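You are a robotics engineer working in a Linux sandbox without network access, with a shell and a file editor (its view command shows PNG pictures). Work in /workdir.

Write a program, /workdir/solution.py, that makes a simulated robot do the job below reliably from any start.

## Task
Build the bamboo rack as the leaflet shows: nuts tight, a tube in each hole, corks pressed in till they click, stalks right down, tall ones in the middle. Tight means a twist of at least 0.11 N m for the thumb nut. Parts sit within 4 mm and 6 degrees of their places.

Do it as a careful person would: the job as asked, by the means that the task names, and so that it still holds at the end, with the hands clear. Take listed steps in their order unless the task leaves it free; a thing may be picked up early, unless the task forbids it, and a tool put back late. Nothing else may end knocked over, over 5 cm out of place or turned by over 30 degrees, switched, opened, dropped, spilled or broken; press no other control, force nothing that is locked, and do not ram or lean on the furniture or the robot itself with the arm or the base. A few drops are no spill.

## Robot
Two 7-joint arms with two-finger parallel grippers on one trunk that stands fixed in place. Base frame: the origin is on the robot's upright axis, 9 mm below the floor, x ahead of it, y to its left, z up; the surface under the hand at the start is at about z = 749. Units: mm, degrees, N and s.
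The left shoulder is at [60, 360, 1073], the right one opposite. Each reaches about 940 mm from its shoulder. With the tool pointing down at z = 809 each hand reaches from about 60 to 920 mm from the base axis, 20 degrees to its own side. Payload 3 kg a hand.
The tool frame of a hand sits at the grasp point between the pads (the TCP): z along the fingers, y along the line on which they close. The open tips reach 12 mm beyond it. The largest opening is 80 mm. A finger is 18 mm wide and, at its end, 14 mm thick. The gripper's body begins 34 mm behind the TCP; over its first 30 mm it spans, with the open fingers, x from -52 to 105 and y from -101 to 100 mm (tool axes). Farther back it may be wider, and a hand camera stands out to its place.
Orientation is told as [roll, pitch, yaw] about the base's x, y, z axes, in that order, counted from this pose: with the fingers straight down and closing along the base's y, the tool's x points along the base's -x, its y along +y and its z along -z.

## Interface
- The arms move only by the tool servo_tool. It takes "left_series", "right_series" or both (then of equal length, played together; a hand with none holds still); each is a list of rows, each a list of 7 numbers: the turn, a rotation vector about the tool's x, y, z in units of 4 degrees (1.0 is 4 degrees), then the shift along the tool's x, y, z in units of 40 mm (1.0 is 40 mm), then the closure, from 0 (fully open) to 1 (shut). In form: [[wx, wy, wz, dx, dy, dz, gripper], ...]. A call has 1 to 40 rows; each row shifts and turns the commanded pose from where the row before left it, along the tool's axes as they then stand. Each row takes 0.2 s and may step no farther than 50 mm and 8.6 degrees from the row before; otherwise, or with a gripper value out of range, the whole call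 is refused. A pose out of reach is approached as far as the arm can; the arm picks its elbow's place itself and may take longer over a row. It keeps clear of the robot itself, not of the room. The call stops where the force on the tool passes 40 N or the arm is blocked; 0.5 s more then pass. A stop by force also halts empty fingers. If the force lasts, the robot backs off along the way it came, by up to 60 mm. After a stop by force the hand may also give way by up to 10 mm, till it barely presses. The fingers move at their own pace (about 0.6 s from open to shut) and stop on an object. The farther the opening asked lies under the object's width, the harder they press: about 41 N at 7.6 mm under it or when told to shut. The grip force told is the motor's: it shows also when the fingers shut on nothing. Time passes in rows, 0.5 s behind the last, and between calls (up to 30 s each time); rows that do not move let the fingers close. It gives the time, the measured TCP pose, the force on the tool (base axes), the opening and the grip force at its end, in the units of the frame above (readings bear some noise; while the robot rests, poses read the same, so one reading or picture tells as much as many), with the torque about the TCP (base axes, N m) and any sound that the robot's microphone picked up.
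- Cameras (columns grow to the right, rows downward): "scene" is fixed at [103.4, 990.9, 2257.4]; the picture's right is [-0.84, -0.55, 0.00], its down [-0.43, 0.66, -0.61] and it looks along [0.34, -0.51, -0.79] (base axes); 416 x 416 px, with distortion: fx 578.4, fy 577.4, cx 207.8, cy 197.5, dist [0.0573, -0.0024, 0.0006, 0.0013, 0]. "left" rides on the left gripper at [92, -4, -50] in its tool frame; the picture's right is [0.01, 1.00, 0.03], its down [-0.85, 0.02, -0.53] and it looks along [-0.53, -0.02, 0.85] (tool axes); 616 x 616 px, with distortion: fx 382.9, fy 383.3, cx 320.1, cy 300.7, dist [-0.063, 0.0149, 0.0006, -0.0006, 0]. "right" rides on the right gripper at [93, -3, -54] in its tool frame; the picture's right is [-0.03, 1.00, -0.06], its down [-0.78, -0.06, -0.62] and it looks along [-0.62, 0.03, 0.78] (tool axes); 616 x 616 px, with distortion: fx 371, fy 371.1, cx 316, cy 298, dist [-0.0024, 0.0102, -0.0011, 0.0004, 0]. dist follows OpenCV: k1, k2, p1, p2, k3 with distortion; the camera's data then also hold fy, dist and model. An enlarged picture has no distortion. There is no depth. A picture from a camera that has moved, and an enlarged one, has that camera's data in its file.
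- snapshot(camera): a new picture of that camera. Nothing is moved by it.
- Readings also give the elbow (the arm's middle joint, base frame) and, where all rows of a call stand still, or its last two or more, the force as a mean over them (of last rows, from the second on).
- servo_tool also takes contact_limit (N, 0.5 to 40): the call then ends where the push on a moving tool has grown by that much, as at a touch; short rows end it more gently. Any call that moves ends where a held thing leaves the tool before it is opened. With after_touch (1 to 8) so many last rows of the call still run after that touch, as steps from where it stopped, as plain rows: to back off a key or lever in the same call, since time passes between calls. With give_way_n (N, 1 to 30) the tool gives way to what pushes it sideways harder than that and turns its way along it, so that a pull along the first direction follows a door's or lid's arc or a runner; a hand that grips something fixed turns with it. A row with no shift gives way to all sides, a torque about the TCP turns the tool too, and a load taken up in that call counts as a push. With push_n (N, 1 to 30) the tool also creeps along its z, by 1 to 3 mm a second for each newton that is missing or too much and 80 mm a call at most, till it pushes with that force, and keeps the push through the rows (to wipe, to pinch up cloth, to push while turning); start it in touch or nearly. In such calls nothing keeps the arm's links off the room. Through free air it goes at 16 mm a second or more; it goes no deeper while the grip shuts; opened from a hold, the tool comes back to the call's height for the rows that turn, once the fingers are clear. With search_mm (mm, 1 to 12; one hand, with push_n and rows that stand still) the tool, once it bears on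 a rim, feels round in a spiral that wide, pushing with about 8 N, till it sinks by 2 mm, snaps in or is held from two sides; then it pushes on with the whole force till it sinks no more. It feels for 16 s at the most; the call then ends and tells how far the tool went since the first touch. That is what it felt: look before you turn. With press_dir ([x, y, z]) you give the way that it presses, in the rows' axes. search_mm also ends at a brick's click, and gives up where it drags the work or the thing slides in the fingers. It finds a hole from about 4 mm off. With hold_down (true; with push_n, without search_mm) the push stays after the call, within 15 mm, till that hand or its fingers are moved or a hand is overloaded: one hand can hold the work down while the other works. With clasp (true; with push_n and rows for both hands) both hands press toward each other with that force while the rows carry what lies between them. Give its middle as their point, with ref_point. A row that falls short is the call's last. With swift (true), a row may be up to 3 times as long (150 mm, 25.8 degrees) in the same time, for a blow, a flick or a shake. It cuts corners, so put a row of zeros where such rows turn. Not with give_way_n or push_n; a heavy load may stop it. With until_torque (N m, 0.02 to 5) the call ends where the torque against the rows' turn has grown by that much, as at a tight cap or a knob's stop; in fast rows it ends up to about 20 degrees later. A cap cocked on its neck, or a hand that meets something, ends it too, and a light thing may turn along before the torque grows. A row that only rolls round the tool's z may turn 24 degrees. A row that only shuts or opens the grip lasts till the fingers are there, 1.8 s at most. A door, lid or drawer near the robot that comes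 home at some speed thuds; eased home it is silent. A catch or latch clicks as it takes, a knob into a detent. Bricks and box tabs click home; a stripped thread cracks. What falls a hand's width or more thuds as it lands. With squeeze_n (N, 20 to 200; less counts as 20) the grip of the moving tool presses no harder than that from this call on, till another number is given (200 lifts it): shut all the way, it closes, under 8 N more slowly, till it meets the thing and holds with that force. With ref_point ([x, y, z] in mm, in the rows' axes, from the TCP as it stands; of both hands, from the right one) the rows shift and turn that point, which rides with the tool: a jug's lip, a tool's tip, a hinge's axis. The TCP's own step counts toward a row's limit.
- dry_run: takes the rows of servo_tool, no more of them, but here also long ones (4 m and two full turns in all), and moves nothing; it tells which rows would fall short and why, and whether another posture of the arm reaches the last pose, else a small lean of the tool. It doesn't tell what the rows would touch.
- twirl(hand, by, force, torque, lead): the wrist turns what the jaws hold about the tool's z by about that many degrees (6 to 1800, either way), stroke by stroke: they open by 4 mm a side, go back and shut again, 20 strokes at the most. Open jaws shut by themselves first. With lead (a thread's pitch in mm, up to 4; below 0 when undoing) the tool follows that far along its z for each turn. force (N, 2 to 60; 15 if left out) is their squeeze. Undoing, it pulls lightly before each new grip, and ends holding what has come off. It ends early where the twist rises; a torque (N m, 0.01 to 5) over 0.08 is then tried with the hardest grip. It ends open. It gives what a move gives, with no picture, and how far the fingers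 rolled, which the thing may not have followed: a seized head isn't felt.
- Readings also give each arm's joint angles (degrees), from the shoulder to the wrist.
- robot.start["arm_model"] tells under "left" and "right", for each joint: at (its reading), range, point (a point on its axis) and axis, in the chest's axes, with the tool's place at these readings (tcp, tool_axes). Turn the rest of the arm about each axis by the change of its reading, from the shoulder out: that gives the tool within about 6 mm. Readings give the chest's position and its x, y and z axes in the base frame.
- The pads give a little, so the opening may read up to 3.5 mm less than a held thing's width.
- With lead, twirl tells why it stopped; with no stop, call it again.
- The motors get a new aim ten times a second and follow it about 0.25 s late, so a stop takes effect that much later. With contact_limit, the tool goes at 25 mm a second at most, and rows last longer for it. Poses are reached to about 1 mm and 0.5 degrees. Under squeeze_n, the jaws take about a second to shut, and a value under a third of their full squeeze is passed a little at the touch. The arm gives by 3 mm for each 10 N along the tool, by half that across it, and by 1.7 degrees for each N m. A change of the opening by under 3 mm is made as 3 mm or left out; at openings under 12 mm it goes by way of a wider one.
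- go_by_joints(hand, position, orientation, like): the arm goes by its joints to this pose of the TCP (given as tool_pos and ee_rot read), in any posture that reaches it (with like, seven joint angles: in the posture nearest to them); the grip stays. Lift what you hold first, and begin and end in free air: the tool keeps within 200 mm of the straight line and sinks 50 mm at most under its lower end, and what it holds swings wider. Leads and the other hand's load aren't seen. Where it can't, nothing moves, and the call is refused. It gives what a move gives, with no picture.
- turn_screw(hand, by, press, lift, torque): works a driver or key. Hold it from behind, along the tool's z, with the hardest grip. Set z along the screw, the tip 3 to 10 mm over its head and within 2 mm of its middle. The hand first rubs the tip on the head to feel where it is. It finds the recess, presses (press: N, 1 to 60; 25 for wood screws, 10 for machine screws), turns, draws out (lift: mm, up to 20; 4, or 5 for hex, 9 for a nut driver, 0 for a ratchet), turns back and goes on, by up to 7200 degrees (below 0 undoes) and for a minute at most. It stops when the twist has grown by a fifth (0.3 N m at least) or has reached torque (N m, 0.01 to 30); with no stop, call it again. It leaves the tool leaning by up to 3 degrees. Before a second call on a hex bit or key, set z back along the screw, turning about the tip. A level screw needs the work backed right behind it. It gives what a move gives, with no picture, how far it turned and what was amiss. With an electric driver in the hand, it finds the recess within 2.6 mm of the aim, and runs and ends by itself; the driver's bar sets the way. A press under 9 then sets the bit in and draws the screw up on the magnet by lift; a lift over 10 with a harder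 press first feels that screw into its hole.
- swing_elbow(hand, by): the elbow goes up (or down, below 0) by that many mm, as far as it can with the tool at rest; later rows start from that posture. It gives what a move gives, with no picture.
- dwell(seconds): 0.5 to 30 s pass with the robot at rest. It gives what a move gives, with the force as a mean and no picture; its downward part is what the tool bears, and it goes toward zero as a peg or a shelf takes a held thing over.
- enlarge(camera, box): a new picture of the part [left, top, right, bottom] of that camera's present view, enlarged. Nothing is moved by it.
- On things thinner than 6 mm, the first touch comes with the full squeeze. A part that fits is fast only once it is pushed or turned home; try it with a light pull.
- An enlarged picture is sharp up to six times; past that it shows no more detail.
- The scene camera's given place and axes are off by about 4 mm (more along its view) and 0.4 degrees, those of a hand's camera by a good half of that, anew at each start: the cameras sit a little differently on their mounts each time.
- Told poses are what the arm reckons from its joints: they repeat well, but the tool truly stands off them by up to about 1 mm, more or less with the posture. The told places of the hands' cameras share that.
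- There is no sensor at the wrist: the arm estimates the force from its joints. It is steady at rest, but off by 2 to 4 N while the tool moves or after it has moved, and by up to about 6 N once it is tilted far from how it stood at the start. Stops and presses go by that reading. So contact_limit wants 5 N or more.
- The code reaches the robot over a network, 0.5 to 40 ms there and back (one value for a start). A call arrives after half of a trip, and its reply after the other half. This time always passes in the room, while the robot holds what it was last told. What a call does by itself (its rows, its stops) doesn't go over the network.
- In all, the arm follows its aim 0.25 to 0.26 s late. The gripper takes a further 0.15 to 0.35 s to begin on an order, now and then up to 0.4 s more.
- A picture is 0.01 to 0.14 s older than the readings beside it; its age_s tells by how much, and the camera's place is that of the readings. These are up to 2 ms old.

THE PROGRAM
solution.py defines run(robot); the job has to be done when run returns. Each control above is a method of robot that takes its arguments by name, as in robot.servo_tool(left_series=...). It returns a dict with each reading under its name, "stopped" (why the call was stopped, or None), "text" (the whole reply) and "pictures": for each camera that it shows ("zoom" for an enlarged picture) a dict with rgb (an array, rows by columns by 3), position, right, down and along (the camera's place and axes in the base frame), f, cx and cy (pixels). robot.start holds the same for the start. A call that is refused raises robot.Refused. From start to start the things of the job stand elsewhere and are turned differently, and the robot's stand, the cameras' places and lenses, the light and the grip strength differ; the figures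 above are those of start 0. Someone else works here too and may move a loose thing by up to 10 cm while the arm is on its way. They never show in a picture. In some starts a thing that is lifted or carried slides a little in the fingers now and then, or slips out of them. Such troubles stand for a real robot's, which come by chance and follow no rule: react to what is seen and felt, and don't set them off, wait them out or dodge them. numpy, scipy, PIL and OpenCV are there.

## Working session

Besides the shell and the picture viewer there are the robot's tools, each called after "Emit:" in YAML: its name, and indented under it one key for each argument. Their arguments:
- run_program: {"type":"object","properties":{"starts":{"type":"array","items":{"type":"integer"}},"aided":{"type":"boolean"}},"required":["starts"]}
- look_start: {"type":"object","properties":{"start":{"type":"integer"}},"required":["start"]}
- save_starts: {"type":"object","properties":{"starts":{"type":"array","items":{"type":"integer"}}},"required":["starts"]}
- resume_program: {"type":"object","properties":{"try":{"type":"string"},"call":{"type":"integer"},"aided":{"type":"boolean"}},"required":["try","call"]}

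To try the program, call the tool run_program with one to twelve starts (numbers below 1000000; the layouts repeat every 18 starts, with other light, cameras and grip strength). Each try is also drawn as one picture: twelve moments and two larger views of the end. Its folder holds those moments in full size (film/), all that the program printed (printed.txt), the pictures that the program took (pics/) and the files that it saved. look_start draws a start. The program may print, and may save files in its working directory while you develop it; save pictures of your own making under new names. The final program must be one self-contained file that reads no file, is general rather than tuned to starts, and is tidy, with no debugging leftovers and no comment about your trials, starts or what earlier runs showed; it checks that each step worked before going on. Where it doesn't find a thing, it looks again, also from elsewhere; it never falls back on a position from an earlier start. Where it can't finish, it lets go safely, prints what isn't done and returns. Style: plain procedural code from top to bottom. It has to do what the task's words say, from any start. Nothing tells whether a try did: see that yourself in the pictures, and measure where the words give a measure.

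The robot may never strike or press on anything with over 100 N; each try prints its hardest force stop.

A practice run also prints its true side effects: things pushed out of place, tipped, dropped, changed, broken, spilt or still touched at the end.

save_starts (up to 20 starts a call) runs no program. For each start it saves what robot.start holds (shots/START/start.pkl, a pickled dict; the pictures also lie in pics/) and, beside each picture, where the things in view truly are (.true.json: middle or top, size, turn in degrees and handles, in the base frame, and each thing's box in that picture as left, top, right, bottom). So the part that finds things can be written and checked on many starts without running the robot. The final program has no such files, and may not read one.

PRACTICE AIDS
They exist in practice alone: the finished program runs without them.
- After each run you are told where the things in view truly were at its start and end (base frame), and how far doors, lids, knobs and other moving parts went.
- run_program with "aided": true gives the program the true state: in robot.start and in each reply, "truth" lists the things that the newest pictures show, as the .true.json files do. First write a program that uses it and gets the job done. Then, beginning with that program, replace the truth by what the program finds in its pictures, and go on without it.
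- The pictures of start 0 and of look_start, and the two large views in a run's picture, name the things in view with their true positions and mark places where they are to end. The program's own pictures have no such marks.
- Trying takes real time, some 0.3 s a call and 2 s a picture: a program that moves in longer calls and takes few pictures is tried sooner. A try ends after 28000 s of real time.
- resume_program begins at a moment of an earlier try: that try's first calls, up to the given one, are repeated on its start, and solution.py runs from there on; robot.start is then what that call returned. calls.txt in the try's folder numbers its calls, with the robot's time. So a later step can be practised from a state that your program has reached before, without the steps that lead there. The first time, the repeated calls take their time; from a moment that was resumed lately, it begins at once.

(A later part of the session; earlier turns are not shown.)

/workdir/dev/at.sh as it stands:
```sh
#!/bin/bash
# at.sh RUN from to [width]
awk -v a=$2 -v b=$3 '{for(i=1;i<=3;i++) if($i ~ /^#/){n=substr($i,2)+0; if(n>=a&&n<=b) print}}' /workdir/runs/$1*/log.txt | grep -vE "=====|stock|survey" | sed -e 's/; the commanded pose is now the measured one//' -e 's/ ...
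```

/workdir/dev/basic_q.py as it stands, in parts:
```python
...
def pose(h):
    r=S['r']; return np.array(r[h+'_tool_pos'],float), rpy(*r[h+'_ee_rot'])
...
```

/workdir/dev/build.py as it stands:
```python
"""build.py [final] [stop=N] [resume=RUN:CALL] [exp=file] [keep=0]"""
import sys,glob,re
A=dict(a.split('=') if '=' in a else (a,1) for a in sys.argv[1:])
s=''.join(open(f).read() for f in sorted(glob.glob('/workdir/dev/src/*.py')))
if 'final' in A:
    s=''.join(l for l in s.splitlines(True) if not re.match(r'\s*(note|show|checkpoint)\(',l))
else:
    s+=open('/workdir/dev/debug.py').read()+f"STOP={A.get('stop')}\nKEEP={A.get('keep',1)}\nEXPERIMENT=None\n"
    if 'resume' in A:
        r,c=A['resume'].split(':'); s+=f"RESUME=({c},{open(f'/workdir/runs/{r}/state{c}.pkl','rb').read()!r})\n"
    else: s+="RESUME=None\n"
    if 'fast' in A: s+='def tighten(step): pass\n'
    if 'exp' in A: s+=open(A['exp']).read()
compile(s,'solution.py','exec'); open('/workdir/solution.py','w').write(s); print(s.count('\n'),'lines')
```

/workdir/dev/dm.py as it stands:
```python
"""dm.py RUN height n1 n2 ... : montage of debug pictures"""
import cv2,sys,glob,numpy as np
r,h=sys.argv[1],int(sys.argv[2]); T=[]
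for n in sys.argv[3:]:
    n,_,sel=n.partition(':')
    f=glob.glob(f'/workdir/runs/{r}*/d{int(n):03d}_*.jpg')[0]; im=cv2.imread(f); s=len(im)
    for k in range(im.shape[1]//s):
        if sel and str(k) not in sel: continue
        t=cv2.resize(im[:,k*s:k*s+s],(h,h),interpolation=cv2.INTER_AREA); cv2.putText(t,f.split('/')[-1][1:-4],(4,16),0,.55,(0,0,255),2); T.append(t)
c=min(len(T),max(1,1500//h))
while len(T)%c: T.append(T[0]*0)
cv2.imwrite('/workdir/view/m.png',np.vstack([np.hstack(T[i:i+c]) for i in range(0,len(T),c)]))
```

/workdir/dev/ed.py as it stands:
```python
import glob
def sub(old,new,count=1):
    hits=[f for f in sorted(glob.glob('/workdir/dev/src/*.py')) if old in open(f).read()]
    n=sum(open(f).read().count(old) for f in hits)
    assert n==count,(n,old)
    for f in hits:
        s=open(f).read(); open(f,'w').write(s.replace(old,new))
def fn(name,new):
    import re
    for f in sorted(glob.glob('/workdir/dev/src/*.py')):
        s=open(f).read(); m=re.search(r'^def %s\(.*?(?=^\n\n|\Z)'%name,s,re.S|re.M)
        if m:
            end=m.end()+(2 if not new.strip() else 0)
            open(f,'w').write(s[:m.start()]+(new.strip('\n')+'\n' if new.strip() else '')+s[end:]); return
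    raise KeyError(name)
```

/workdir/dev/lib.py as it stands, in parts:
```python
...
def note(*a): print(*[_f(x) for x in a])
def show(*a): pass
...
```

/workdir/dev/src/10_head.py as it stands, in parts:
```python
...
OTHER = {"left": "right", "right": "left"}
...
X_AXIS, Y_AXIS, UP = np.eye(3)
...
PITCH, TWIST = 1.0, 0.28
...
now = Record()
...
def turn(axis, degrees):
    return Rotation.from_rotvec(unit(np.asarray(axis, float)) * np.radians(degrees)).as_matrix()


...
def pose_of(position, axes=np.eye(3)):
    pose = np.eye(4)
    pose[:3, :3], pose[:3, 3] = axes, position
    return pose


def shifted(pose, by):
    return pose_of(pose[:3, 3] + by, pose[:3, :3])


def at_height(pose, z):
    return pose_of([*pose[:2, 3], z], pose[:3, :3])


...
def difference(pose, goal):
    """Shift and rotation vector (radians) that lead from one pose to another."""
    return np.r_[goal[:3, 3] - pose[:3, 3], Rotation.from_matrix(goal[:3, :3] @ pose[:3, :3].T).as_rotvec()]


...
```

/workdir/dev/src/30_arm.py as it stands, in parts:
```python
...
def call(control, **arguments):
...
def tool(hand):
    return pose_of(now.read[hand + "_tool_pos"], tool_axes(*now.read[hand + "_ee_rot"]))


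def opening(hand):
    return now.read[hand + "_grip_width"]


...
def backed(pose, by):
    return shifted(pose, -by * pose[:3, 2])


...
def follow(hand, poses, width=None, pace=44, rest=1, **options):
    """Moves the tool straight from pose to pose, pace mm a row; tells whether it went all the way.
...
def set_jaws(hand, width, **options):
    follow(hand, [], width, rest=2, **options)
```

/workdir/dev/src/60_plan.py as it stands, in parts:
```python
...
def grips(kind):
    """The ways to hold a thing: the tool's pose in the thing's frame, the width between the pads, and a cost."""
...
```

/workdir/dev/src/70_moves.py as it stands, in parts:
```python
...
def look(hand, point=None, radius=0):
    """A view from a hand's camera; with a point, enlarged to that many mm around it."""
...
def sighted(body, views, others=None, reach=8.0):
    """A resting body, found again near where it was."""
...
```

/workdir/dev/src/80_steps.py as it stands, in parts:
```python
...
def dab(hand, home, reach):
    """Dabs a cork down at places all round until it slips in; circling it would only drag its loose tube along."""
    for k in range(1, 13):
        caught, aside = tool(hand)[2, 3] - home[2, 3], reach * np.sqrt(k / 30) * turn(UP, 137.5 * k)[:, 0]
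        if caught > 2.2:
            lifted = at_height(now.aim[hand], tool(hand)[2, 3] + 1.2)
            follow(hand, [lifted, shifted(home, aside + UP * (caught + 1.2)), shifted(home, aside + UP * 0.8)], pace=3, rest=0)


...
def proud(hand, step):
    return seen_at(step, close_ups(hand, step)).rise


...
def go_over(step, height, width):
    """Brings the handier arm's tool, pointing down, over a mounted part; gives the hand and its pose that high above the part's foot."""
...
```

```bash
cd /workdir; python3 dev/sm.py 024 | cut -c1-520
```

```text
== 024_start38 [survey 29] s0.79 [slid 0.82 [1.13 #56] 
#56 sleeve L l0 h43 s0.88 m0.87/0.85/0.85 i0.8 p0.89/0.7 
#77 sleeve L l0 h43 s0.81 m0.88/0.88/0.88 i0.7 p0.89/0.1 
#98 rail L l0 h7 s0.96 m0.76/0.64/0.65 i3.9 i0.3 p0.87/0.8 
#124 nut R l0 h14 s0.75 [touched 7.53 #129] [SETBACK something is in the way of the nut #129] [rack 0.71 <[658 #169] [stock 14] 
#169 nut R l0 h14 s0.74 m0.53/0.69/0.67 i0.4 p0.64/6.4 p0.60/6.1 tw1010 tw900 tw237! p0.66/0.6 tw219! 
#202 nut R l0 h14 s0.81 [): the held thing left the tool; the commanded pose is now the measure #209] [SETBACK the nut slipped out #209] [drifted 0.74 [-6.6 #232] [rack 0.73 <[598.1 #251] p0.69/1.0 [stock 12] p0.60/1.3 tw499! p0.65/1.7 tw-120 p0.55/6.0 <thud, thud #270> tw0! p0.29/4.5 tw0! p-0.03/6.1 tw0! p0.30/7.4 tw0! p0.02/8.4 tw0! p0.30/8.3 tw0! [SETBACK a nut would not go down #292] p0.08/4.0 tw0! p0.28/1.2 tw0! p0.22/13.7 tw0! p0.30/1.4 tw0! p0.16/11.2 tw0! p0.32/1.2 tw0! p0.20/13.8 tw0! p0.32/1.3 tw0! [SETBA
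END real 1511 sim 1308

== 024_start41 [survey 29] 
#46 sleeve L l0 h40 s0.86 m0.78/0.87/0.87 i0.6 p0.83/0.7 
#65 sleeve L l30 h40 s0.85 [drifted 0.61 [-14.5 #81] m0.77/0.85/0.86 i0.5 p0.84/1.1 
#91 rail L l0 h7 s0.96 [drifted 1.74 [33.3 #102] m0.86/0.76/0.79 i8.5 i0.4 p0.85/0.0 
#119 nut L l0 h14 s0.74 [drifted 0.9 [27.1 #132] m0.61/0.82/0.83 i0.4 p0.62/5.9 p0.61/5.8 tw1110 tw900 tw142! p0.59/0.6 tw179! 
#156 nut L l-15 h16 s0.80 m0.71/0.08/0.01 [SETBACK the rack is not where it was #171] [drifted 0.74 [66.8 #180] [rack 0.81 <[565.2 #193] [stock 12] m0.61/0.64/0.60 i7.2 i7.2 i7.3 i7.3 [SETBACK the nut would not go in #211] m0.56/0.61/0.53 i7.6 i7.3 i7.4 i7.4 [SETBACK the nut would not go in #227] m0.64/0.66/0.47 i7.0 i6.8 i6.8 i6.8 [SETBACK the nut would not go in #241] 
#248 nut L l0 h14 s0.78 [drifted 1.6 [25.1 #259] m0.63/0.74/0.66 i6.8 i6.8 i6.8 i6.8 [SETBACK the nut would not go in #272] m0.66/0.70/0.53 i6.3 i6.5 i6.5 i6.3 [SETBACK the nut would not go in #286] m0.72/0.69/0.53 i6.7 i6.7 i6.6 i6.5 [SETBACK the nut would not go in #300] m0.64/0.69/0.56 i6.7 i6.6 i6.5 i6.6 [SETBACK the nut would not go in #314] 
#321 nut L l0 h14 s0.79 m0.64/0.69/0.67 i6.9 i6.7 i6.6 i6.6 [SETBACK the nut would not go in #343] m0.73/0.68/0.57 i6.8 i6.7 i6.8 i6.8 [SETBACK the nut would not go in #357] m0.62/0.70/0.53 i7.0 i6.7 i6.6 i6.6 [SETBACK the nut would not go in #371] m0.60/0.70/0.53 i6.7 i6.7 i6.6 i6.4 [SETBACK the nut would not go in #385] 
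#392 nut L l0 h14 s0.80 m0.65/0.72/0.60 i7.0 i6.7 i6.8 i6.7 [SETBACK the nut would not go in #414] m0.64/0.71/0.62 i6.2 i6.3 i6.2 i6.2 [SETBACK the nut would not go in #430] [drifted 1.45 [45.2 #431] 
END real 1487 sim 1056

== 024_start52 [survey 29] s0.95 [slid 0.93 [-1.95 #56] 
#56 sleeve L l0 h42 s0.87 m0.73/0.83/0.83 i0.4 p0.85/0.8 
#75 sleeve L l0 h42 s0.89 m0.69/0.78/0.77 i0.0 p0.89/0.4 
#96 rail L l0 h7 s0.96 [drifted 1.91 [23 #107] [drifted 1.12 [120 #113] m0.33/0.50/0.44 i6.6 i0.9 p0.85/1.4 
#126 nut L l0 h14 s0.80 m0.35/0.63/0.76 i-0.1 p0.65/5.9 p0.52/5.7 tw1130 tw900 tw257! p0.51/-1.4 tw67! 
#161 nut R l0 h14 s0.82 [drifted 0.66 [-38.3 #172] m0.39/0.07/0.09 [SETBACK the rack is not where it was #176] [rack 0.9 <[544.5 #196] [stock 12] <thud #197> [): the held thing left the tool; the commanded pose is now the measure #197] [SETBACK the nut slipped out #197] [rack 0.86 <[544.3 #237] p0.10/-2.3 [stock 13] 
#237 nut R l0 h14 s0.82 [): the held thing left the tool; the commanded pose is now the measure #245] [SETBACK the nut slipped out #245] [rack 0.85 <[544.2 #285] p0.11/-2.5 [stock 13] 
#285 nut R l0 h14 s0.82 [drifted 0.3 [-37 #296] m0.46/0.66/0.75 i-0.3 p0.62/5.5 p0.55/5.3 tw1040 tw840! p0.64/0.0 tw345! 
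#319 tube L l0 h88 s0.77 m0.67/0.27/0.22 [SETBACK the rack is not where it was #334] [rack 0.74 <[557.3 #354] [stock 11] m0.54/0.64/0.57 i-0.6 p0.74/-0.6 
#369 tube L l0 h88 s0.83 m0.64/0.69/0.63 i-0.9 p0.79/-1.2 
#386 tube L l0 h88 s0.77 m0.57/0.66/0.72 i-0.1 p0.78/-0.9 
#407 tube L l-75 h49 RELAY s0.73 
#419 tube L l-45 h87 s0.87(-3,4) [drifted 1.23 [78.1 #433] m0.60/0.57/0.72 i0.3 p0.73/-0.8 
#443 cork L l0 h21 s0.90 m0.59/0.64/0.63 i4.3 i4.0 i4.2 [FORCE 40 #489] i3.9 [SETBACK the cork would not go in #498] m0.33/0.54/0.49 i-0.6 <snap #513> p0.65/1.1 
#518 cork R l0 h21 [drifted 0.79 [56.6 #519] s0.90 m0.35/0.53/0.49 i4.7 i4.4 i-0.3 <snap #566> p0.67/0.4 
#571 cork R l-15 h23 s0.89 m0.56/0.55/0.50 i4.3 i-0.5 <snap #599> p0.80/0.1 
#604 short stalk R l90 h120 RELAY s0.69(1,-2) 
#616 cork R l-15 h23 s0.86 m0.72/0.61/0.42 i-0.7 <snap #634> p0.81/-0.4 
#639 short stalk R l90 h120 s0.79 m0.55/0.68/0.61 i1.3 p0.47/-1.9 
#663 tall stalk R l90 h153 s0.68 [drifted 1.81 [45.2 #677] m0.78/0.61/0.77 i-0.3 p0.60/-1.1 
#690 tall stalk R l-90 h153 s0.74 m0.75/0.65/0.80 i-0.4 p0.62/-2.4 
#712 short stalk R l-75 h120 s0.65 m0.77/0.60/0.79 i1.2 p0.49/-1.3 
END real 2167 sim 1613
```

```bash
cd /workdir; for a in "024_start38 186 202" "024_start38 251 272" "024_start41 142 156" "024_start52 147 161" "024_start52 306 319"; do echo == $a; dev/at.sh $a 420 | grep -v "pic \|watch" | grep -E "twirl|in place|over|thud"; done; grep -h " rack [01].* <" runs/024*/log.txt | cut -c1-100; grep -h "slid" runs/024*/log.txt; dev/at.sh 024_start38 124 129
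```

```text
== 024_start38 186 202
#188 in place [nut 112.5 77.5] 0.64 [-0.23 0.46 6.43 -0.16 0.29 0]
#192 over 0.49 [0.06 0.65 -0 0 0 0]
#194 in place [nut 112.5 77.5] 0.6 [-0.04 0.53 6.09 -0.3 0.93 0.01]
#196 . twirl r 0 [[by 1800] [lead 1] [torque 0.28]] -> [625.5 122.4 839.7] e[-1.7 -0.4 -2.2] F[-1.1 -0.5 2] w29.8 fingers rolled: 1010.0 | strokes: 7
#197 . twirl r 0 [[by 1800] [lead 1] [torque 0.28]] -> [625.7 121.8 837.3] e[0.2 -0.6 -2.4] F[-0.3 -0.4 0.1] w31.0 fingers rolled: 900.0 | strokes: 6
#198 . twirl r 0 [[by 1800] [lead 1] [torque 0.28]] -> [625.4 122 836.7] e[-0.3 0.2 -0.6] F[-0.4 -0.8 -0.1] w30.6 fingers rolled: 237.0 | strokes: 4 | stopped: the twist at the wrist rose to the torque asked for
#200 in place [nut 112.5 77.5] 0.66 [-1.34 0.12 0.64 -0.58 -0.05 -0]
#201 . twirl r 0 [[by 356.6] [force 25]] -> [623.7 122.3 838.3] e[-1.7 0.3 1.6] F[-0.3 0.2 1.1] w30.6 fingers rolled: 219.0 | strokes: 6 | stopped: it turns too hard, or the strokes slip, at about 0.24 N m
== 024_start38 251 272
#251 in place [nut -112.5 77.5] 0.69 [-0.51 0.02 0.99 0.2 1.23 0]
#257 over 0.18 [1.39 -7.66 0.11 0 0 -0]
#259 in place [nut -112.5 77.5] 0.6 [-0.07 -0.14 1.28 -0.11 1.13 -0]
#261 . twirl l 0 [[by 1800] [lead 1] [torque 0.28]] -> [618.6 122.4 837.4] e[-1 0.1 0.2] F[0 -0.9 -0.4] w30.8 fingers rolled: 499.0 | strokes: 6 | stopped: the twist at the wrist rose to the torque asked for
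#263 in place [nut -112.5 77.5] 0.65 [-3.89 -0.1 1.67 -0.19 -0.1 -0]
#264 . twirl l 0 [[by -120]] -> [616.5 123.3 839.5] e[-2.1 0.9 2.1] F[-1.6 -1.4 3.4] w30.0 fingers rolled: -120.0 | strokes: 3
#267 in place [nut -112.5 77.5] 0.55 [-3.07 -0.41 6 -0.46 -2.03 0]
#270  l 40 [[CL 9]] -> [616.5 123.7 839] e[-2.1 1.3 -2.8] F[-0.7 0.5 -0.9] w30.0 heard: thud, thud
#272 . twirl l 0 [[by 1800] [lead 1] [torque 0.28]] -> [616.5 123.7 839.1] e[-2.1 1.3 -2.7] F[1.1 -1.6 -1.5] w0.0 fingers rolled: 0.0 | strokes: 0 | stopped: the jaws are shut, and hold nothing
== 024_start41 142 156
#142 in place [nut 112.5 77.5] 0.62 [-0.84 0.41 5.86 0.31 1.04 -0.01]
#146 over 0.56 [-0.42 0.48 -0 0 0 -0]
#148 in place [nut 112.5 77.5] 0.61 [-0.74 0.46 5.78 -0.03 1.4 -0]
#150 . twirl l 0 [[by 1800] [lead 1] [torque 0.28]] -> [691.9 304.5 829.8] e[-0.1 0.4 -3.1] F[-3.9 1 0.3] w28.6 fingers rolled: 1110.0 | strokes: 7
#151 . twirl l 0 [[by 1800] [lead 1] [torque 0.28]] -> [691.3 305 827.1] e[-0.6 0.5 -2.7] F[-3.2 1.2 0.2] w28.6 fingers rolled: 900.0 | strokes: 6
#152 . twirl l 0 [[by 1800] [lead 1] [torque 0.28]] -> [690.4 305.1 826.6] e[-0.9 0.1 -0.5] F[-1.8 0.6 0.4] w28.6 fingers rolled: 142.0 | strokes: 4 | stopped: the twist at the wrist rose to the torque asked for
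#154 in place [nut 112.5 77.5] 0.59 [-1.06 1.46 0.56 0.36 -0.11 -0]
#155 . twirl l 0 [[by 222.1] [force 25]] -> [687.5 304.3 825.9] e[-2.9 -0.8 -0.7] F[-2.4 1.7 0.9] w0.0 fingers rolled: 179.0 | strokes: 4 | stopped: the grip shut on nothing
== 024_start52 147 161
#147 in place [nut -112.5 77.5] 0.65 [0.06 1.09 5.87 0.64 0.3 -0]
#151 over 0.56 [-0.08 1.06 -0.08 0 0 -0]
#153 in place [nut -112.5 77.5] 0.52 [-0.08 1.13 5.71 0.62 0.41 -0]
#155 . twirl l 0 [[by 1800] [lead 1] [torque 0.28]] -> [570.9 189 836.5] e[0.9 2.7 -3.3] F[0.1 1.1 -0.1] w29.5 fingers rolled: 1130.0 | strokes: 7
#156 . twirl l 0 [[by 1800] [lead 1] [torque 0.28]] -> [570.9 189.8 834.9] e[0 0.8 -1.6] F[-2 1.4 0.5] w29.4 fingers rolled: 900.0 | strokes: 6
#157 . twirl l 0 [[by 1800] [lead 1] [torque 0.28]] -> [570.5 188.2 835.2] e[-0.4 -1.6 0.3] F[-1.5 2.2 -0.3] w31.5 fingers rolled: 257.0 | strokes: 4 | stopped: the twist at the wrist rose to the torque asked for
#159 in place [nut -112.5 77.5] 0.51 [-0.47 2.18 -1.44 0.19 0.35 0]
#160 . twirl l 0 [[by 127] [force 25]] -> [570.4 188.4 835.7] e[-0.1 0.2 0.5] F[-0.9 0.1 1] w30.2 fingers rolled: 67.0 | strokes: 3 | stopped: it turns too hard, or the strokes slip, at about 0.38 N m
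== 024_start52 306 319
#306 in place [nut 112.5 77.5] 0.62 [0.18 -0.25 5.51 -0.37 0.59 0]
#310 over 0.62 [0.33 -0.17 -0.24 0 0 0]
#312 in place [nut 112.5 77.5] 0.55 [0.22 -0.36 5.3 -0.62 0.92 0.01]
#314 . twirl r 0 [[by 1800] [lead 1] [torque 0.28]] -> [517.3 -36 838.5] e[-2.3 -2.8 -0.3] F[-0.1 -0.6 1.4] w29.5 fingers rolled: 1040.0 | strokes: 7
#315 . twirl r 0 [[by 1800] [lead 1] [torque 0.28]] -> [516.8 -38.4 837.2] e[-0.5 -2.4 -1.3] F[0 0.1 0.1] w29.8 fingers rolled: 840.0 | strokes: 7 | stopped: the twist at the wrist rose to the torque asked for
#317 in place [nut 112.5 77.5] 0.64 [-3.23 -4.52 0.01 0.12 0.53 -0]
#318 . twirl r 0 [[by 385.8] [force 25]] -> [515.1 -37.5 836.2] e[-1.7 0.9 -1] F[-0.2 -0.3 -0.7] w0.0 fingers rolled: 345.0 | strokes: 4 | stopped: the grip shut on nothing
 365   306 #169 rack 0.71 <[658 11.8 742] z[0 0 1] x105>
 780   618 #251 rack 0.73 <[598.1 236.1 741.7] z[0 0 1] x100>
 695   534 #193 rack 0.81 <[565.2 333.2 737.2] z[0 0 1] x161>
 674   512 #196 rack 0.9 <[544.5 78.2 740.2] z[0 0 1] x-103>
 729   574 #237 rack 0.86 <[544.3 78.4 740.5] z[0 0 1] x-102>
 798   650 #285 rack 0.85 <[544.2 78.5 740.6] z[0 0 1] x-102>
1158   924 #354 rack 0.74 <[557.3 77.7 740.9] z[0 0 1] x-99>
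 141   118 #56 slid 0.82 [1.13 0.97 -0.01 0 0 -0.26]
 141   118 #56 slid 0.93 [-1.95 1.62 -0.07 0 0 -0.21]
#124 in place [rail 0 69] 0.87 [0.47 -0.95 0.84 0.13 0.04 -0.44]
#124 pic 11 check
#124 plan nut right lean 0 [0 0 14.5] pick <[533.3 -330.9 755.3] z[0 0 -1] x180> 34.9 6.21 put <[626.4 123 842.6] z[0 0 -1] x-140> 34.9 7.87 True
#125  r 17 [] -> [533 -331.9 910.8] e[-0.3 -1 0.5] F[0 -1.1 1.7] w79.8 
#126  r 5 [] -> [533.1 -331.4 810] e[-0.2 -0.5 -0.3] F[-0.5 -1.9 1.3] w34.4 
#127 sighted nut 0.75 [1.45 -0.06 -0.2 0 0 -0]
#127 pic 12 pick
#128  r 2 [] -> [534.7 -330.9 790.5] e[-0 0 0.4] F[-0.8 -1.1 1.8] w34.4 
#129  r 10 [[CL 8]] -> [535.3 -331.4 762.6] e[0.6 -0.5 7.5] F[0 -1.3 1.7] w34.6 st 8: CONTACT
#129 touched 7.53
#129 SETBACK something is in the way of the nut
```

View /workdir/runs/024_start41/film.png

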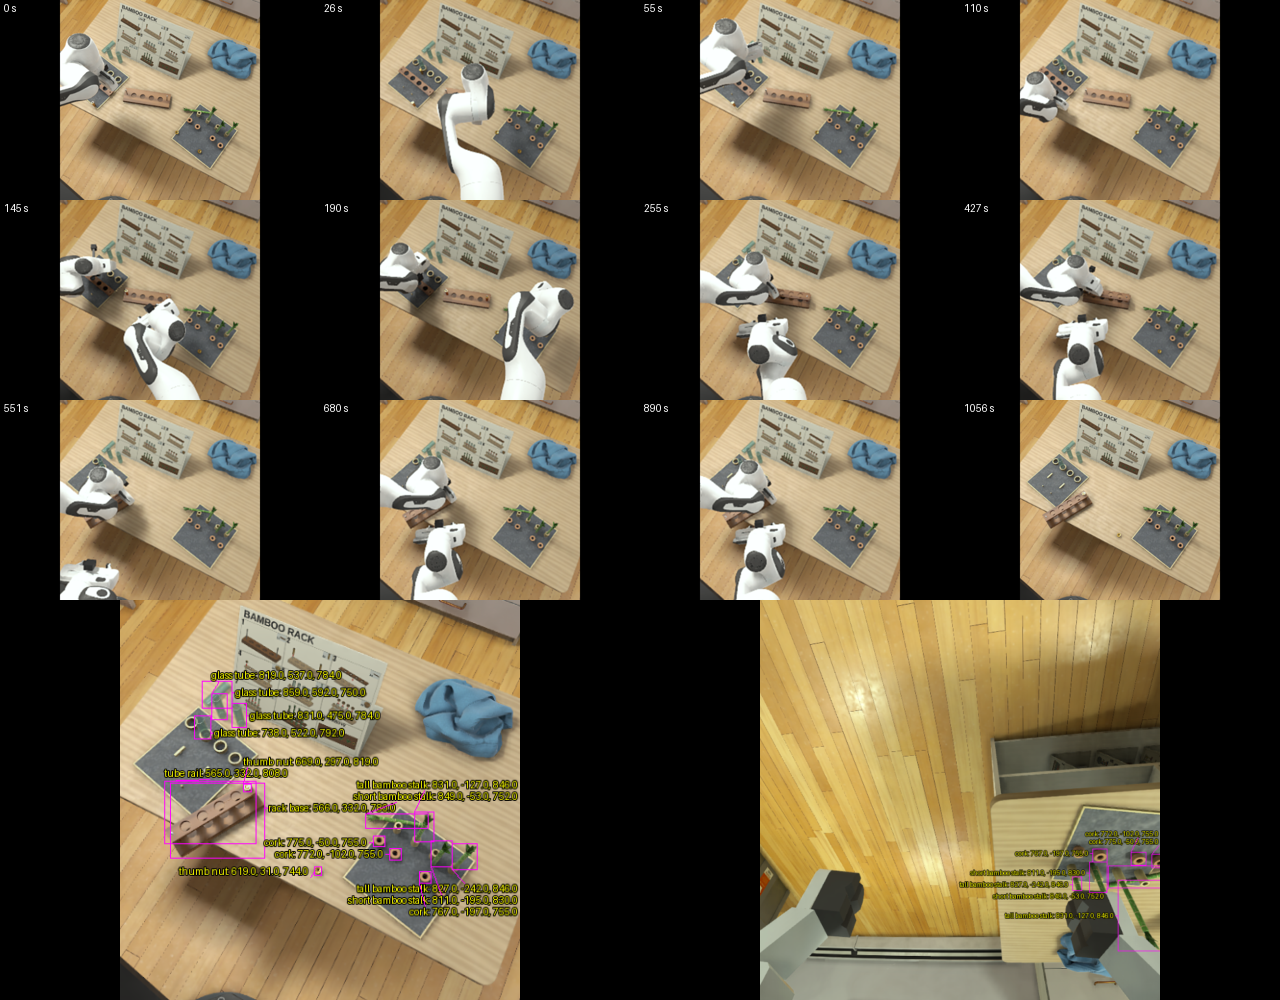

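```bash
cd /workdir; dev/at.sh 024_start52 456 518 130 | grep -v "pic \|watch" | awk 'NR<14 || (NR>28 && NR<42) || NR>48'; dev/at.sh 024_start52 535 548 130 | grep -v "pic \|watch"; python3 dev/dm.py 024_start38 500 12
```

```text
#456 measured 0.59 [0.17 0.92 -0.5 -0 -0.24 0.01] rack 0.64 [0.39 -0.11 -0.36 0.08] host 0.63 [0.62 -0.99 -0.33]
#456 error [0.43 -1.18 -13.4 -0.02 0.24 0]
#457  l 2 [] -> [571.2 149.6 877.2] e[0.2 -0.2 -0] F[0.3 1.9 1.3] w26.5 
#458  l 10 [[CL 9]] -> [571.7 149 868.5] e[0.7 -0.8 5.5] F[-0.5 -0.1 0.5] w26.5 st 10: CONTACT
#458 inserted [0.68 -0.83 4.3 -0 -0.01 -0]
#459  l 4 [] -> [572.3 148.3 868.3] e[1.4 -1.7 3.3] F[-2.7 1.4 8] w26.4 
#460  l 5 [] -> [572.6 148.2 868.2] e[1.6 -1.3 3.2] F[-0.5 1.1 7.6] w26.4 
#461  l 5 [] -> [572.7 148.8 868.1] e[1.5 -1.3 3.1] F[-0.1 0.7 9.1] w26.4 
#462  l 5 [] -> [571.6 148.3 868.3] e[1 -1.5 3.3] F[-1.7 1.7 8.3] w26.4 
#463  l 5 [] -> [572.8 147.9 868.5] e[1.4 -1.7 3.5] F[-2.4 0.4 10.5] w26.4 
#464  l 5 [] -> [573 149.2 868.1] e[2.1 -1.2 3.1] F[-1.9 1.8 8.2] w26.4 
#465  l 5 [] -> [572.3 147.8 868.2] e[1.6 -1.5 3.2] F[-2.8 1.9 7.3] w26.4 
#466  l 5 [] -> [573 148.4 868.2] e[1.4 -1.6 3.2] F[-1.2 3 9.3] w26.4 
#481  l 5 [] -> [572.5 148 868.2] e[1.1 -1 3.2] F[-4.2 2.5 10.1] w26.4 
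#482  l 5 [] -> [572.5 149.2 868.3] e[1.2 -1.6 3.3] F[-3.5 2.1 9] w26.4 
#483  l 5 [] -> [572 148 868.2] e[1.9 -1.3 3.2] F[-1.5 4.2 10.2] w26.4 
#484  l 6 [[CL 9]] -> [572.2 148.5 868.4] e[1.2 -1.3 5.4] F[-0.9 3.4 0.3] w26.4 st 6: CONTACT
#484 inserted [1.18 -1.33 4.2 -0 -0.01 -0]
#485  l 4 [] -> [572.6 148.1 868.3] e[1.9 -2 3.3] F[-2.1 0.2 9.6] w26.4 
#486  l 5 [] -> [572.7 148.1 868.3] e[1.6 -1.2 3.3] F[-2.6 3.1 7] w26.4 
#487  l 5 [] -> [573.5 149.2 868.3] e[2.1 -1.1 3.3] F[-0.1 1.3 7] w26.4 
#488  l 5 [] -> [572.2 148.3 868.2] e[1.9 -1.4 3.2] F[-2.1 2.1 6.3] w26.4 
#489  l 5 [] -> [573.8 148.8 868.3] e[2.1 -0.6 3.3] F[-1.2 0.7 1.8] w26.4 st 5: the force on the tool passed its limit at 40 N (th
#490  l 5 [] -> [570.8 150.7 868.4] e[0 0 3.4] F[-1.5 2.7 6] w26.4 
#491  l 5 [] -> [570.7 148.6 868.3] e[0.1 -0.4 3.3] F[-1.5 1.6 5.6] w26.4 
#492  l 5 [] -> [572 150.6 867.8] e[0 0.4 2.8] F[-1.5 2.2 7.2] w26.4 
#498 SETBACK the cork would not go in
#499  l 1 [] -> [570.5 151.1 883.4] e[0.1 0.3 0.2] F[-0.2 0.6 -0.2] w26.4 
#500  l 4 [] -> [570.5 151 883.4] e[0.1 0.2 0.2] F[0 0.8 0] w26.4 
#503  r 7 [] -> [630.3 -63.2 982.8] e[-1.1 1 0.1] F[0.4 -1.1 1.7] w80.0 
#504  r 4 [] -> [631.1 -63.6 981.8] e[-0.3 0.6 -0.9] F[1 -1 1.3] w80.0 
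#505 measured 0.33 [-0.11 -0.67 -0.81 0.14 0.29 -0] rack 0.54 [0.21 0.1 0.26 0.01] host 0.49 [0.77 -1.11 -0.33]
#505 error [1.43 -0.67 -12.7 -0.11 -0.41 0]
#506  l 2 [] -> [571.2 150.5 876.8] e[-0.5 0.1 0.1] F[-0.8 0.8 -0.4] w26.4 
#507  l 10 [[CL 9]] -> [571.7 150.2 863.6] e[0 -0.2 0.7] F[-1 1.1 4.6] w26.4 
#507 inserted [0.01 -0.17 -0.55 -0 0 0]
#508  l 2 [] -> [571.6 150.2 863.5] e[-0.1 -0.2 2.6] F[-0.3 2 7.5] w26.4 
#509  l 2 [] -> [572.1 150 863.4] e[0.4 -0.4 4.5] F[0.3 1.9 10.7] w26.4 
#510  l 2 [] -> [572.5 150.1 863.5] e[0.8 -0.3 6.6] F[-0.3 3.6 13.6] w26.4 
#511  l 2 [] -> [572.7 150 863.4] e[1 -0.4 8.5] F[-2.4 4.1 18] w26.4 
#512  l 2 [] -> [572.7 150 863.3] e[1 -0.4 10.4] F[-3.5 4.6 20.1] w26.4 
#513  l 2 [] -> [572.5 149.8 862.6] e[0.8 -0.6 11.7] F[-4.6 5.5 24.9] w26.4 heard: snap
#514  l 4 [] -> [571.7 150.2 862.6] e[0 -0.2 0.5] F[2.4 2.4 2.3] w26.4 
#515  l 2 [] -> [571.5 150.1 861.5] e[-0.2 -0.3 -0.6] F[0.5 1.5 0.8] w42.4 
#516  l 4 [] -> [571.4 150.6 916.2] e[0 0.4 -0.3] F[-1.9 0.4 -1.8] w42.4 
#518 in place [cork -75 99.4] 0.65 [-0.43 0.58 1.14 0.44 0.36 -0]
#518 plan cork right lean 0 [0 0 21.5] pick <[684.1 -238.5 769.4] z[0 0 -1] x-170> 43.1 7.15 put <[562.3 102.2 865.1] z[0 0 -1] x-
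#535 measured 0.35 [-0.16 -0.15 -0.42 0.06 0.28 0] rack 0.53 [-0.25 -0.14 -0.4 -0.09] host 0.49 [-0.42 0.33 -0.42]
#535 error [-0.64 -0.39 -13.6 0.04 0.06 0]
#536  r 2 [] -> [560.3 101.8 876] e[-0.7 -0.2 -0.2] F[-0.7 -0.3 0.9] w26.4 
#537  r 10 [[CL 9]] -> [561.2 102.7 867.9] e[0.2 0.7 5.9] F[0.6 -0.6 0.9] w26.4 st 10: CONTACT
#537 inserted [0.22 0.7 4.69 -0 -0 -0]
#538  r 4 [] -> [561.7 103.5 867.8] e[0.9 1.4 3.8] F[-0.9 -2.5 7.4] w26.4 
#539  r 5 [] -> [561.5 103.5 867.8] e[0.5 1.8 3.8] F[-0.3 0 6.4] w26.4 
#540  r 5 [] -> [561.4 103.7 867.8] e[0.2 1.4 3.8] F[-1.2 -1.4 7.6] w26.4 
#541  r 5 [] -> [561.4 103.4 867.7] e[0.9 1.5 3.7] F[-0.5 0.1 6.9] w26.4 
#542  r 5 [] -> [562.7 103.2 867.7] e[1.3 1.5 3.7] F[-0.8 -0.7 5.3] w26.4 
#543  r 5 [] -> [561.5 103.7 867.8] e[0.7 1.2 3.8] F[0.2 -0.3 6.4] w26.4 
#544  r 5 [] -> [561.6 102.9 867.5] e[0.9 1.4 3.5] F[-0.3 -0.8 5] w26.4 
#545  r 5 [] -> [562 103.7 867.7] e[0.4 1.5 3.7] F[-1.2 -2 6.2] w26.4 
#546  r 5 [] -> [560.8 103.3 867.5] e[0.4 1.1 3.5] F[-1.3 -0.2 5.1] w26.4 
#547  r 5 [] -> [561.9 102.7 867.8] e[0.6 1.3 3.8] F[-1.5 -0.6 4.8] w26.4 
#548  r 5 [] -> [561.8 104.2 867.4] e[0.6 1.5 3.4] F[-1.7 -1.7 6.2] w26.4 
```

View /workdir/view/m.png

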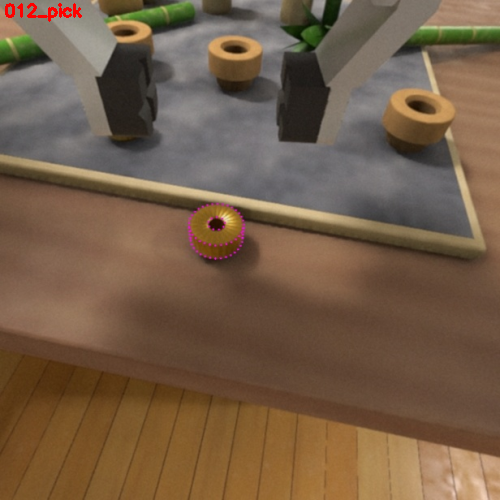

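```bash
cd /workdir/dev; cat > _e.py <<'E'
from ed import *
sub('''            lifted = at_height(now.aim[hand], tool(hand)[2, 3] + 1.2)
            follow(hand, [lifted, shifted(home, aside + UP * (caught + 1.2)), shifted(home, aside + UP * 0.8)], pace=3, rest=0)
''','''            over = shifted(home, aside + UP * (caught + 2.2))
            follow(hand, [at_height(now.aim[hand], over[2, 3]), over], pace=6, rest=0)
            follow(hand, [shifted(home, aside + UP)], pace=2, rest=0)
''')
sub("if caught > 2.2:","if caught > 2.4:")
E
python3 _e.py
cat > x2.py <<'E'
def EXPERIMENT():
    step=now.unfastened
    grip = next(way for way in grips("nut") if way.lean == 0)
    hand, grasp = go_over(step, grip.pose[2, 3], grip.width)
    follow(hand, [grasp], pace=5, contact_limit=9)
    def where(tag):
        V=[look(hand),look(OTHER[hand])]; b=sighted(now.base,V); note('WHERE',tag,b.score,difference(now.base.pose,b.pose)[[0,1,5]]*[1,1,57]); show('w',V,[b]); now.base=b
    def tq(tag): note('TQ',tag,now.read[hand+'_wrist_torque'],now.read[hand+'_ee_rot'],now.read[hand+'_contact_force'],opening(hand))
    for k in range(4):
        r=call("twirl", hand=hand, by=1800 if k<2 else 360, lead=PITCH, torque=0.08)
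        if r['stopped']: break
    where('twirled'); proud(hand,step)
    for sq,down in ((32,0),(200,0),(200,4)):
        start=now.aim[hand]; tq('open')
        set_jaws(hand,0,squeeze_n=sq); tq('shut')
        for a in range(0,19,3):
            follow(hand,[backed(start,-down)@pose_of(0,turn(UP,a))],pace=6); tq(a)
        follow(hand,[start@pose_of(0,turn(UP,a))],pace=6)
        set_jaws(hand,31); tq('opened'); where('stroke')
    r=call("twirl", hand=hand, by=90, lead=PITCH, torque=0.08); where('again')
E
python3 build.py resume=024_start38:188 exp=x2.py
```

```text
1941 lines
```

Emit:
resume_program:
  try: "024_start38"
  call: 188

```text
start 38: the program ran to its end; ended at 558 s after 51 calls; force stops 0; side effects: none; picture: runs/025_start38/film.png
truly, at the start (base frame, mm): rack base middle [732.0, -4.0, 789.0], turned -134.0 degrees; brass sleeve middle [694.0, 196.0, 775.0], turned 107.0 degrees; brass sleeve middle [786.0, 385.0, 775.0], turned -28.0 degrees; tube rail middle [812.0, 273.0, 765.0], turned -105.0 degrees; glass tube middle [931.0, 437.0, 756.0], turned 166.0 degrees; glass tube middle [961.0, 319.0, 800.0], turned 46.0 degrees; glass tube middle [890.0, 221.0, 800.0], turned -30.0 degrees; glass tube middle [837.0, 159.0, 800.0], turned 106.0 degrees; short bamboo stalk middle [768.0, -240.0, 841.0], turned -109.0 degrees; tall bamboo stalk middle [672.0, -221.0, 757.0], turned 39.0 degrees; tall bamboo stalk middle [711.0, -463.0, 758.0], turned -161.0 degrees; short bamboo stalk middle [744.0, -408.0, 841.0], turned -13.0 degrees; thumb nut middle [594.0, -285.0, 757.0], turned 38.0 degrees; thumb nut middle [534.0, -331.0, 749.0], turned -17.0 degrees; cork middle [727.0, -257.0, 761.0], turned 168.0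 degrees; cork middle [661.0, -274.0, 761.0], turned 68.0 degrees
truly, at the end (base frame, mm): rack base middle [648.0, 9.0, 789.0], turned -79.0 degrees; brass sleeve middle [626.0, 122.0, 789.0], turned 87.0 degrees; brass sleeve middle [671.0, -105.0, 789.0], turned -68.0 degrees; tube rail middle [648.0, 8.0, 818.0], turned 101.0 degrees; glass tube middle [931.0, 437.0, 756.0], turned 166.0 degrees; glass tube middle [961.0, 319.0, 800.0], turned 46.0 degrees; glass tube middle [890.0, 221.0, 800.0], turned -30.0 degrees; glass tube middle [837.0, 159.0, 800.0], turned 106.0 degrees; short bamboo stalk middle [768.0, -240.0, 840.0], turned -109.0 degrees; tall bamboo stalk middle [672.0, -221.0, 757.0], turned 39.0 degrees; tall bamboo stalk middle [711.0, -463.0, 758.0], turned -161.0 degrees; short bamboo stalk middle [744.0, -409.0, 840.0], turned -13.0 degrees; thumb nut middle [594.0, -285.0, 757.0], turned 38.0 degrees; thumb nut middle [626.0, 123.0, 829.0], turned 104.0 degrees; cork middle [727.0, -257.0, 761.0], turned 168.0 degrees; cork middle [661.0, -274.0, 761.0], turned 68.0 degrees
```

```bash
cd /workdir; grep -E "TQ|WHERE|twirl|in place|heard" runs/025_start38/log.txt | sed 's/^[^#]*//' | cut -c1-230
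```

```text
#194 . twirl r 0 [[by 1800] [lead 1] [torque 0.08]] -> [625.6 122.3 840.2] e[-1.4 -0.4 -1.6] F[-0.6 -1.1 1.2] w29.8 fingers rolled: 1010.0 | strokes: 7
#195 . twirl r 0 [[by 1800] [lead 1] [torque 0.08]] -> [625.9 122.4 836.9] e[0.3 0.1 -3.3] F[0 -0.5 -0.1] w31.0 fingers rolled: 900.0 | strokes: 6
#196 . twirl r 0 [[by 360] [lead 1] [torque 0.08]] -> [626.1 122.2 836.9] e[0.2 -0.2 0] F[-1 -0.4 0.1] w29.8 fingers rolled: 139.0 | strokes: 3 | stopped: the twist at the wrist rose to the torque asked for
#198 WHERE twirled 0.72 [-1.04 0.33 0.07]
#200 in place [nut 112.5 77.5] 0.64 [0.24 0 0.64 -0.14 0.04 0]
#200 TQ open [0.03 -0.06 0.11] [0.2 -0.8 26.1] [-1 -0.4 0.1] 29.8
#201 TQ shut [0.15 -0.05 0.13] [0.2 -0.8 26.1] [-0.9 -0.3 0.1] 18.6
#202 TQ 0 [0.17 -0.04 0.14] [0.1 -0.8 26.1] [-0.7 -0.1 0.1] 18.6
#203 TQ 3 [0.07 0 0.08] [0.1 -0.8 23.4] [-0.3 -0.5 0.4] 18.6
#204 TQ 6 [0.33 -0.13 0.1] [0.1 -0.8 20.2] [-1.6 -0.9 1.4] 18.6
#205 TQ 9 [0.05 -0.24 -0.01] [0.4 -0.7 17.3] [-0.8 -0.8 1.1] 18.6
#206 TQ 12 [0.25 -0.26 0.21] [0.4 -0.7 14.4] [-0.1 -0.3 1.1] 18.6
#207 TQ 15 [0.33 -0.08 0.17] [0.4 -0.7 11.2] [-1.6 -1.7 1.2] 18.6
#208 TQ 18 [0.13 -0.07 0.19] [0.3 -0.7 8.1] [0 0.9 1.2] 18.6
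#210 TQ opened [0.06 -0.03 -0.02] [0.3 -0.7 8] [-0.9 -0.2 1.2] 30.8
#212 WHERE stroke 0.69 [0.15 -0 0.05]
#212 TQ open [0.06 -0.03 -0.02] [0.3 -0.7 8] [-0.9 -0.2 1.2] 30.8
#213 TQ shut [0.11 -0.05 -0.01] [0.3 -0.7 8] [-1.3 -0.4 1.3] 18.6
#214 TQ 0 [-0.08 -0.01 0] [0.3 -0.7 8.1] [-1.9 -0.9 2.2] 18.6
#215 TQ 3 [0.05 -0.1 0.26] [0.4 -0.6 5.4] [-0.2 -1.2 1.2] 18.6
#216 TQ 6 [0.12 -0.08 0.39] [0.4 -0.7 2.2] [0.6 -0.3 0.3] 18.6
#217 TQ 9 [0.23 0.08 0.3] [0.6 -0.4 -0.7] [0.1 -1.5 0.6] 18.6
#218 TQ 12 [0.26 -0.08 0.27] [0.6 -0.5 -3.8] [2 -0.9 1.2] 18.6
#219 TQ 15 [0.38 -0.11 0.27] [0.4 -0.6 -6.6] [2.1 -3 1.2] 18.8
#220 TQ 18 [0.13 -0.29 0.23] [0.6 -0.7 -9.9] [0.7 -0.7 1.4] 18.8
#222 TQ opened [0.15 -0.18 0.08] [0.6 -0.7 -10.4] [-0.6 -1 1.5] 30.8
#224 WHERE stroke 0.71 [-8.88 -2.47 -4.75]
#224 TQ open [0.15 -0.18 0.08] [0.6 -0.7 -10.4] [-0.6 -1 1.5] 30.8
#225 TQ shut [0.13 -0.17 0.16] [0.6 -0.7 -10.2] [-1.3 -1.6 2.3] 18.8
#226 TQ 0 [0.07 -0.11 0.2] [0.6 -0.7 -10.1] [-3.2 -3.3 8.3] 18.8
#227 TQ 3 [0.14 0.08 0.32] [0.7 -0.7 -12.5] [-2.4 -3.8 8.3] 19
#228 TQ 6 [0.16 0.04 0.36] [0.8 -0.6 -15.6] [-2.9 -3 7.5] 19.4
#229 TQ 9 [0.15 -0.14 0.19] [0.9 -0.3 -18.9] [-0.3 -0.9 6.7] 19.6
#230 TQ 12 [-0.04 -0.06 0.19] [1 -0.7 -21.9] [0.7 -0.2 6.6] 19.6
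#231 TQ 15 [0.11 -0.16 0.08] [0.8 -0.6 -25] [-2.3 -2.6 5.3] 19.8
#232 TQ 18 [0.04 -0.12 -0.05] [0.9 -0.4 -28] [-2 -2.9 5.3] 19.8
#234 TQ opened [0.31 -0.35 -0.04] [1 -0.3 -28.2] [-1 -1.2 0.8] 30.8
#236 WHERE stroke 0.69 [-0.73 0.19 -0.18]
#237 . twirl r 0 [[by 90] [lead 1] [torque 0.08]] -> [626.1 122.2 837.2] e[0 0 0.3] F[-1 -1.5 0.1] w31.9 fingers rolled: 22.0 | strokes: 2 | stopped: the twist at the wrist rose to the torque asked for
#239 WHERE again 0.77 [-0.13 -0.11 0.06]
```

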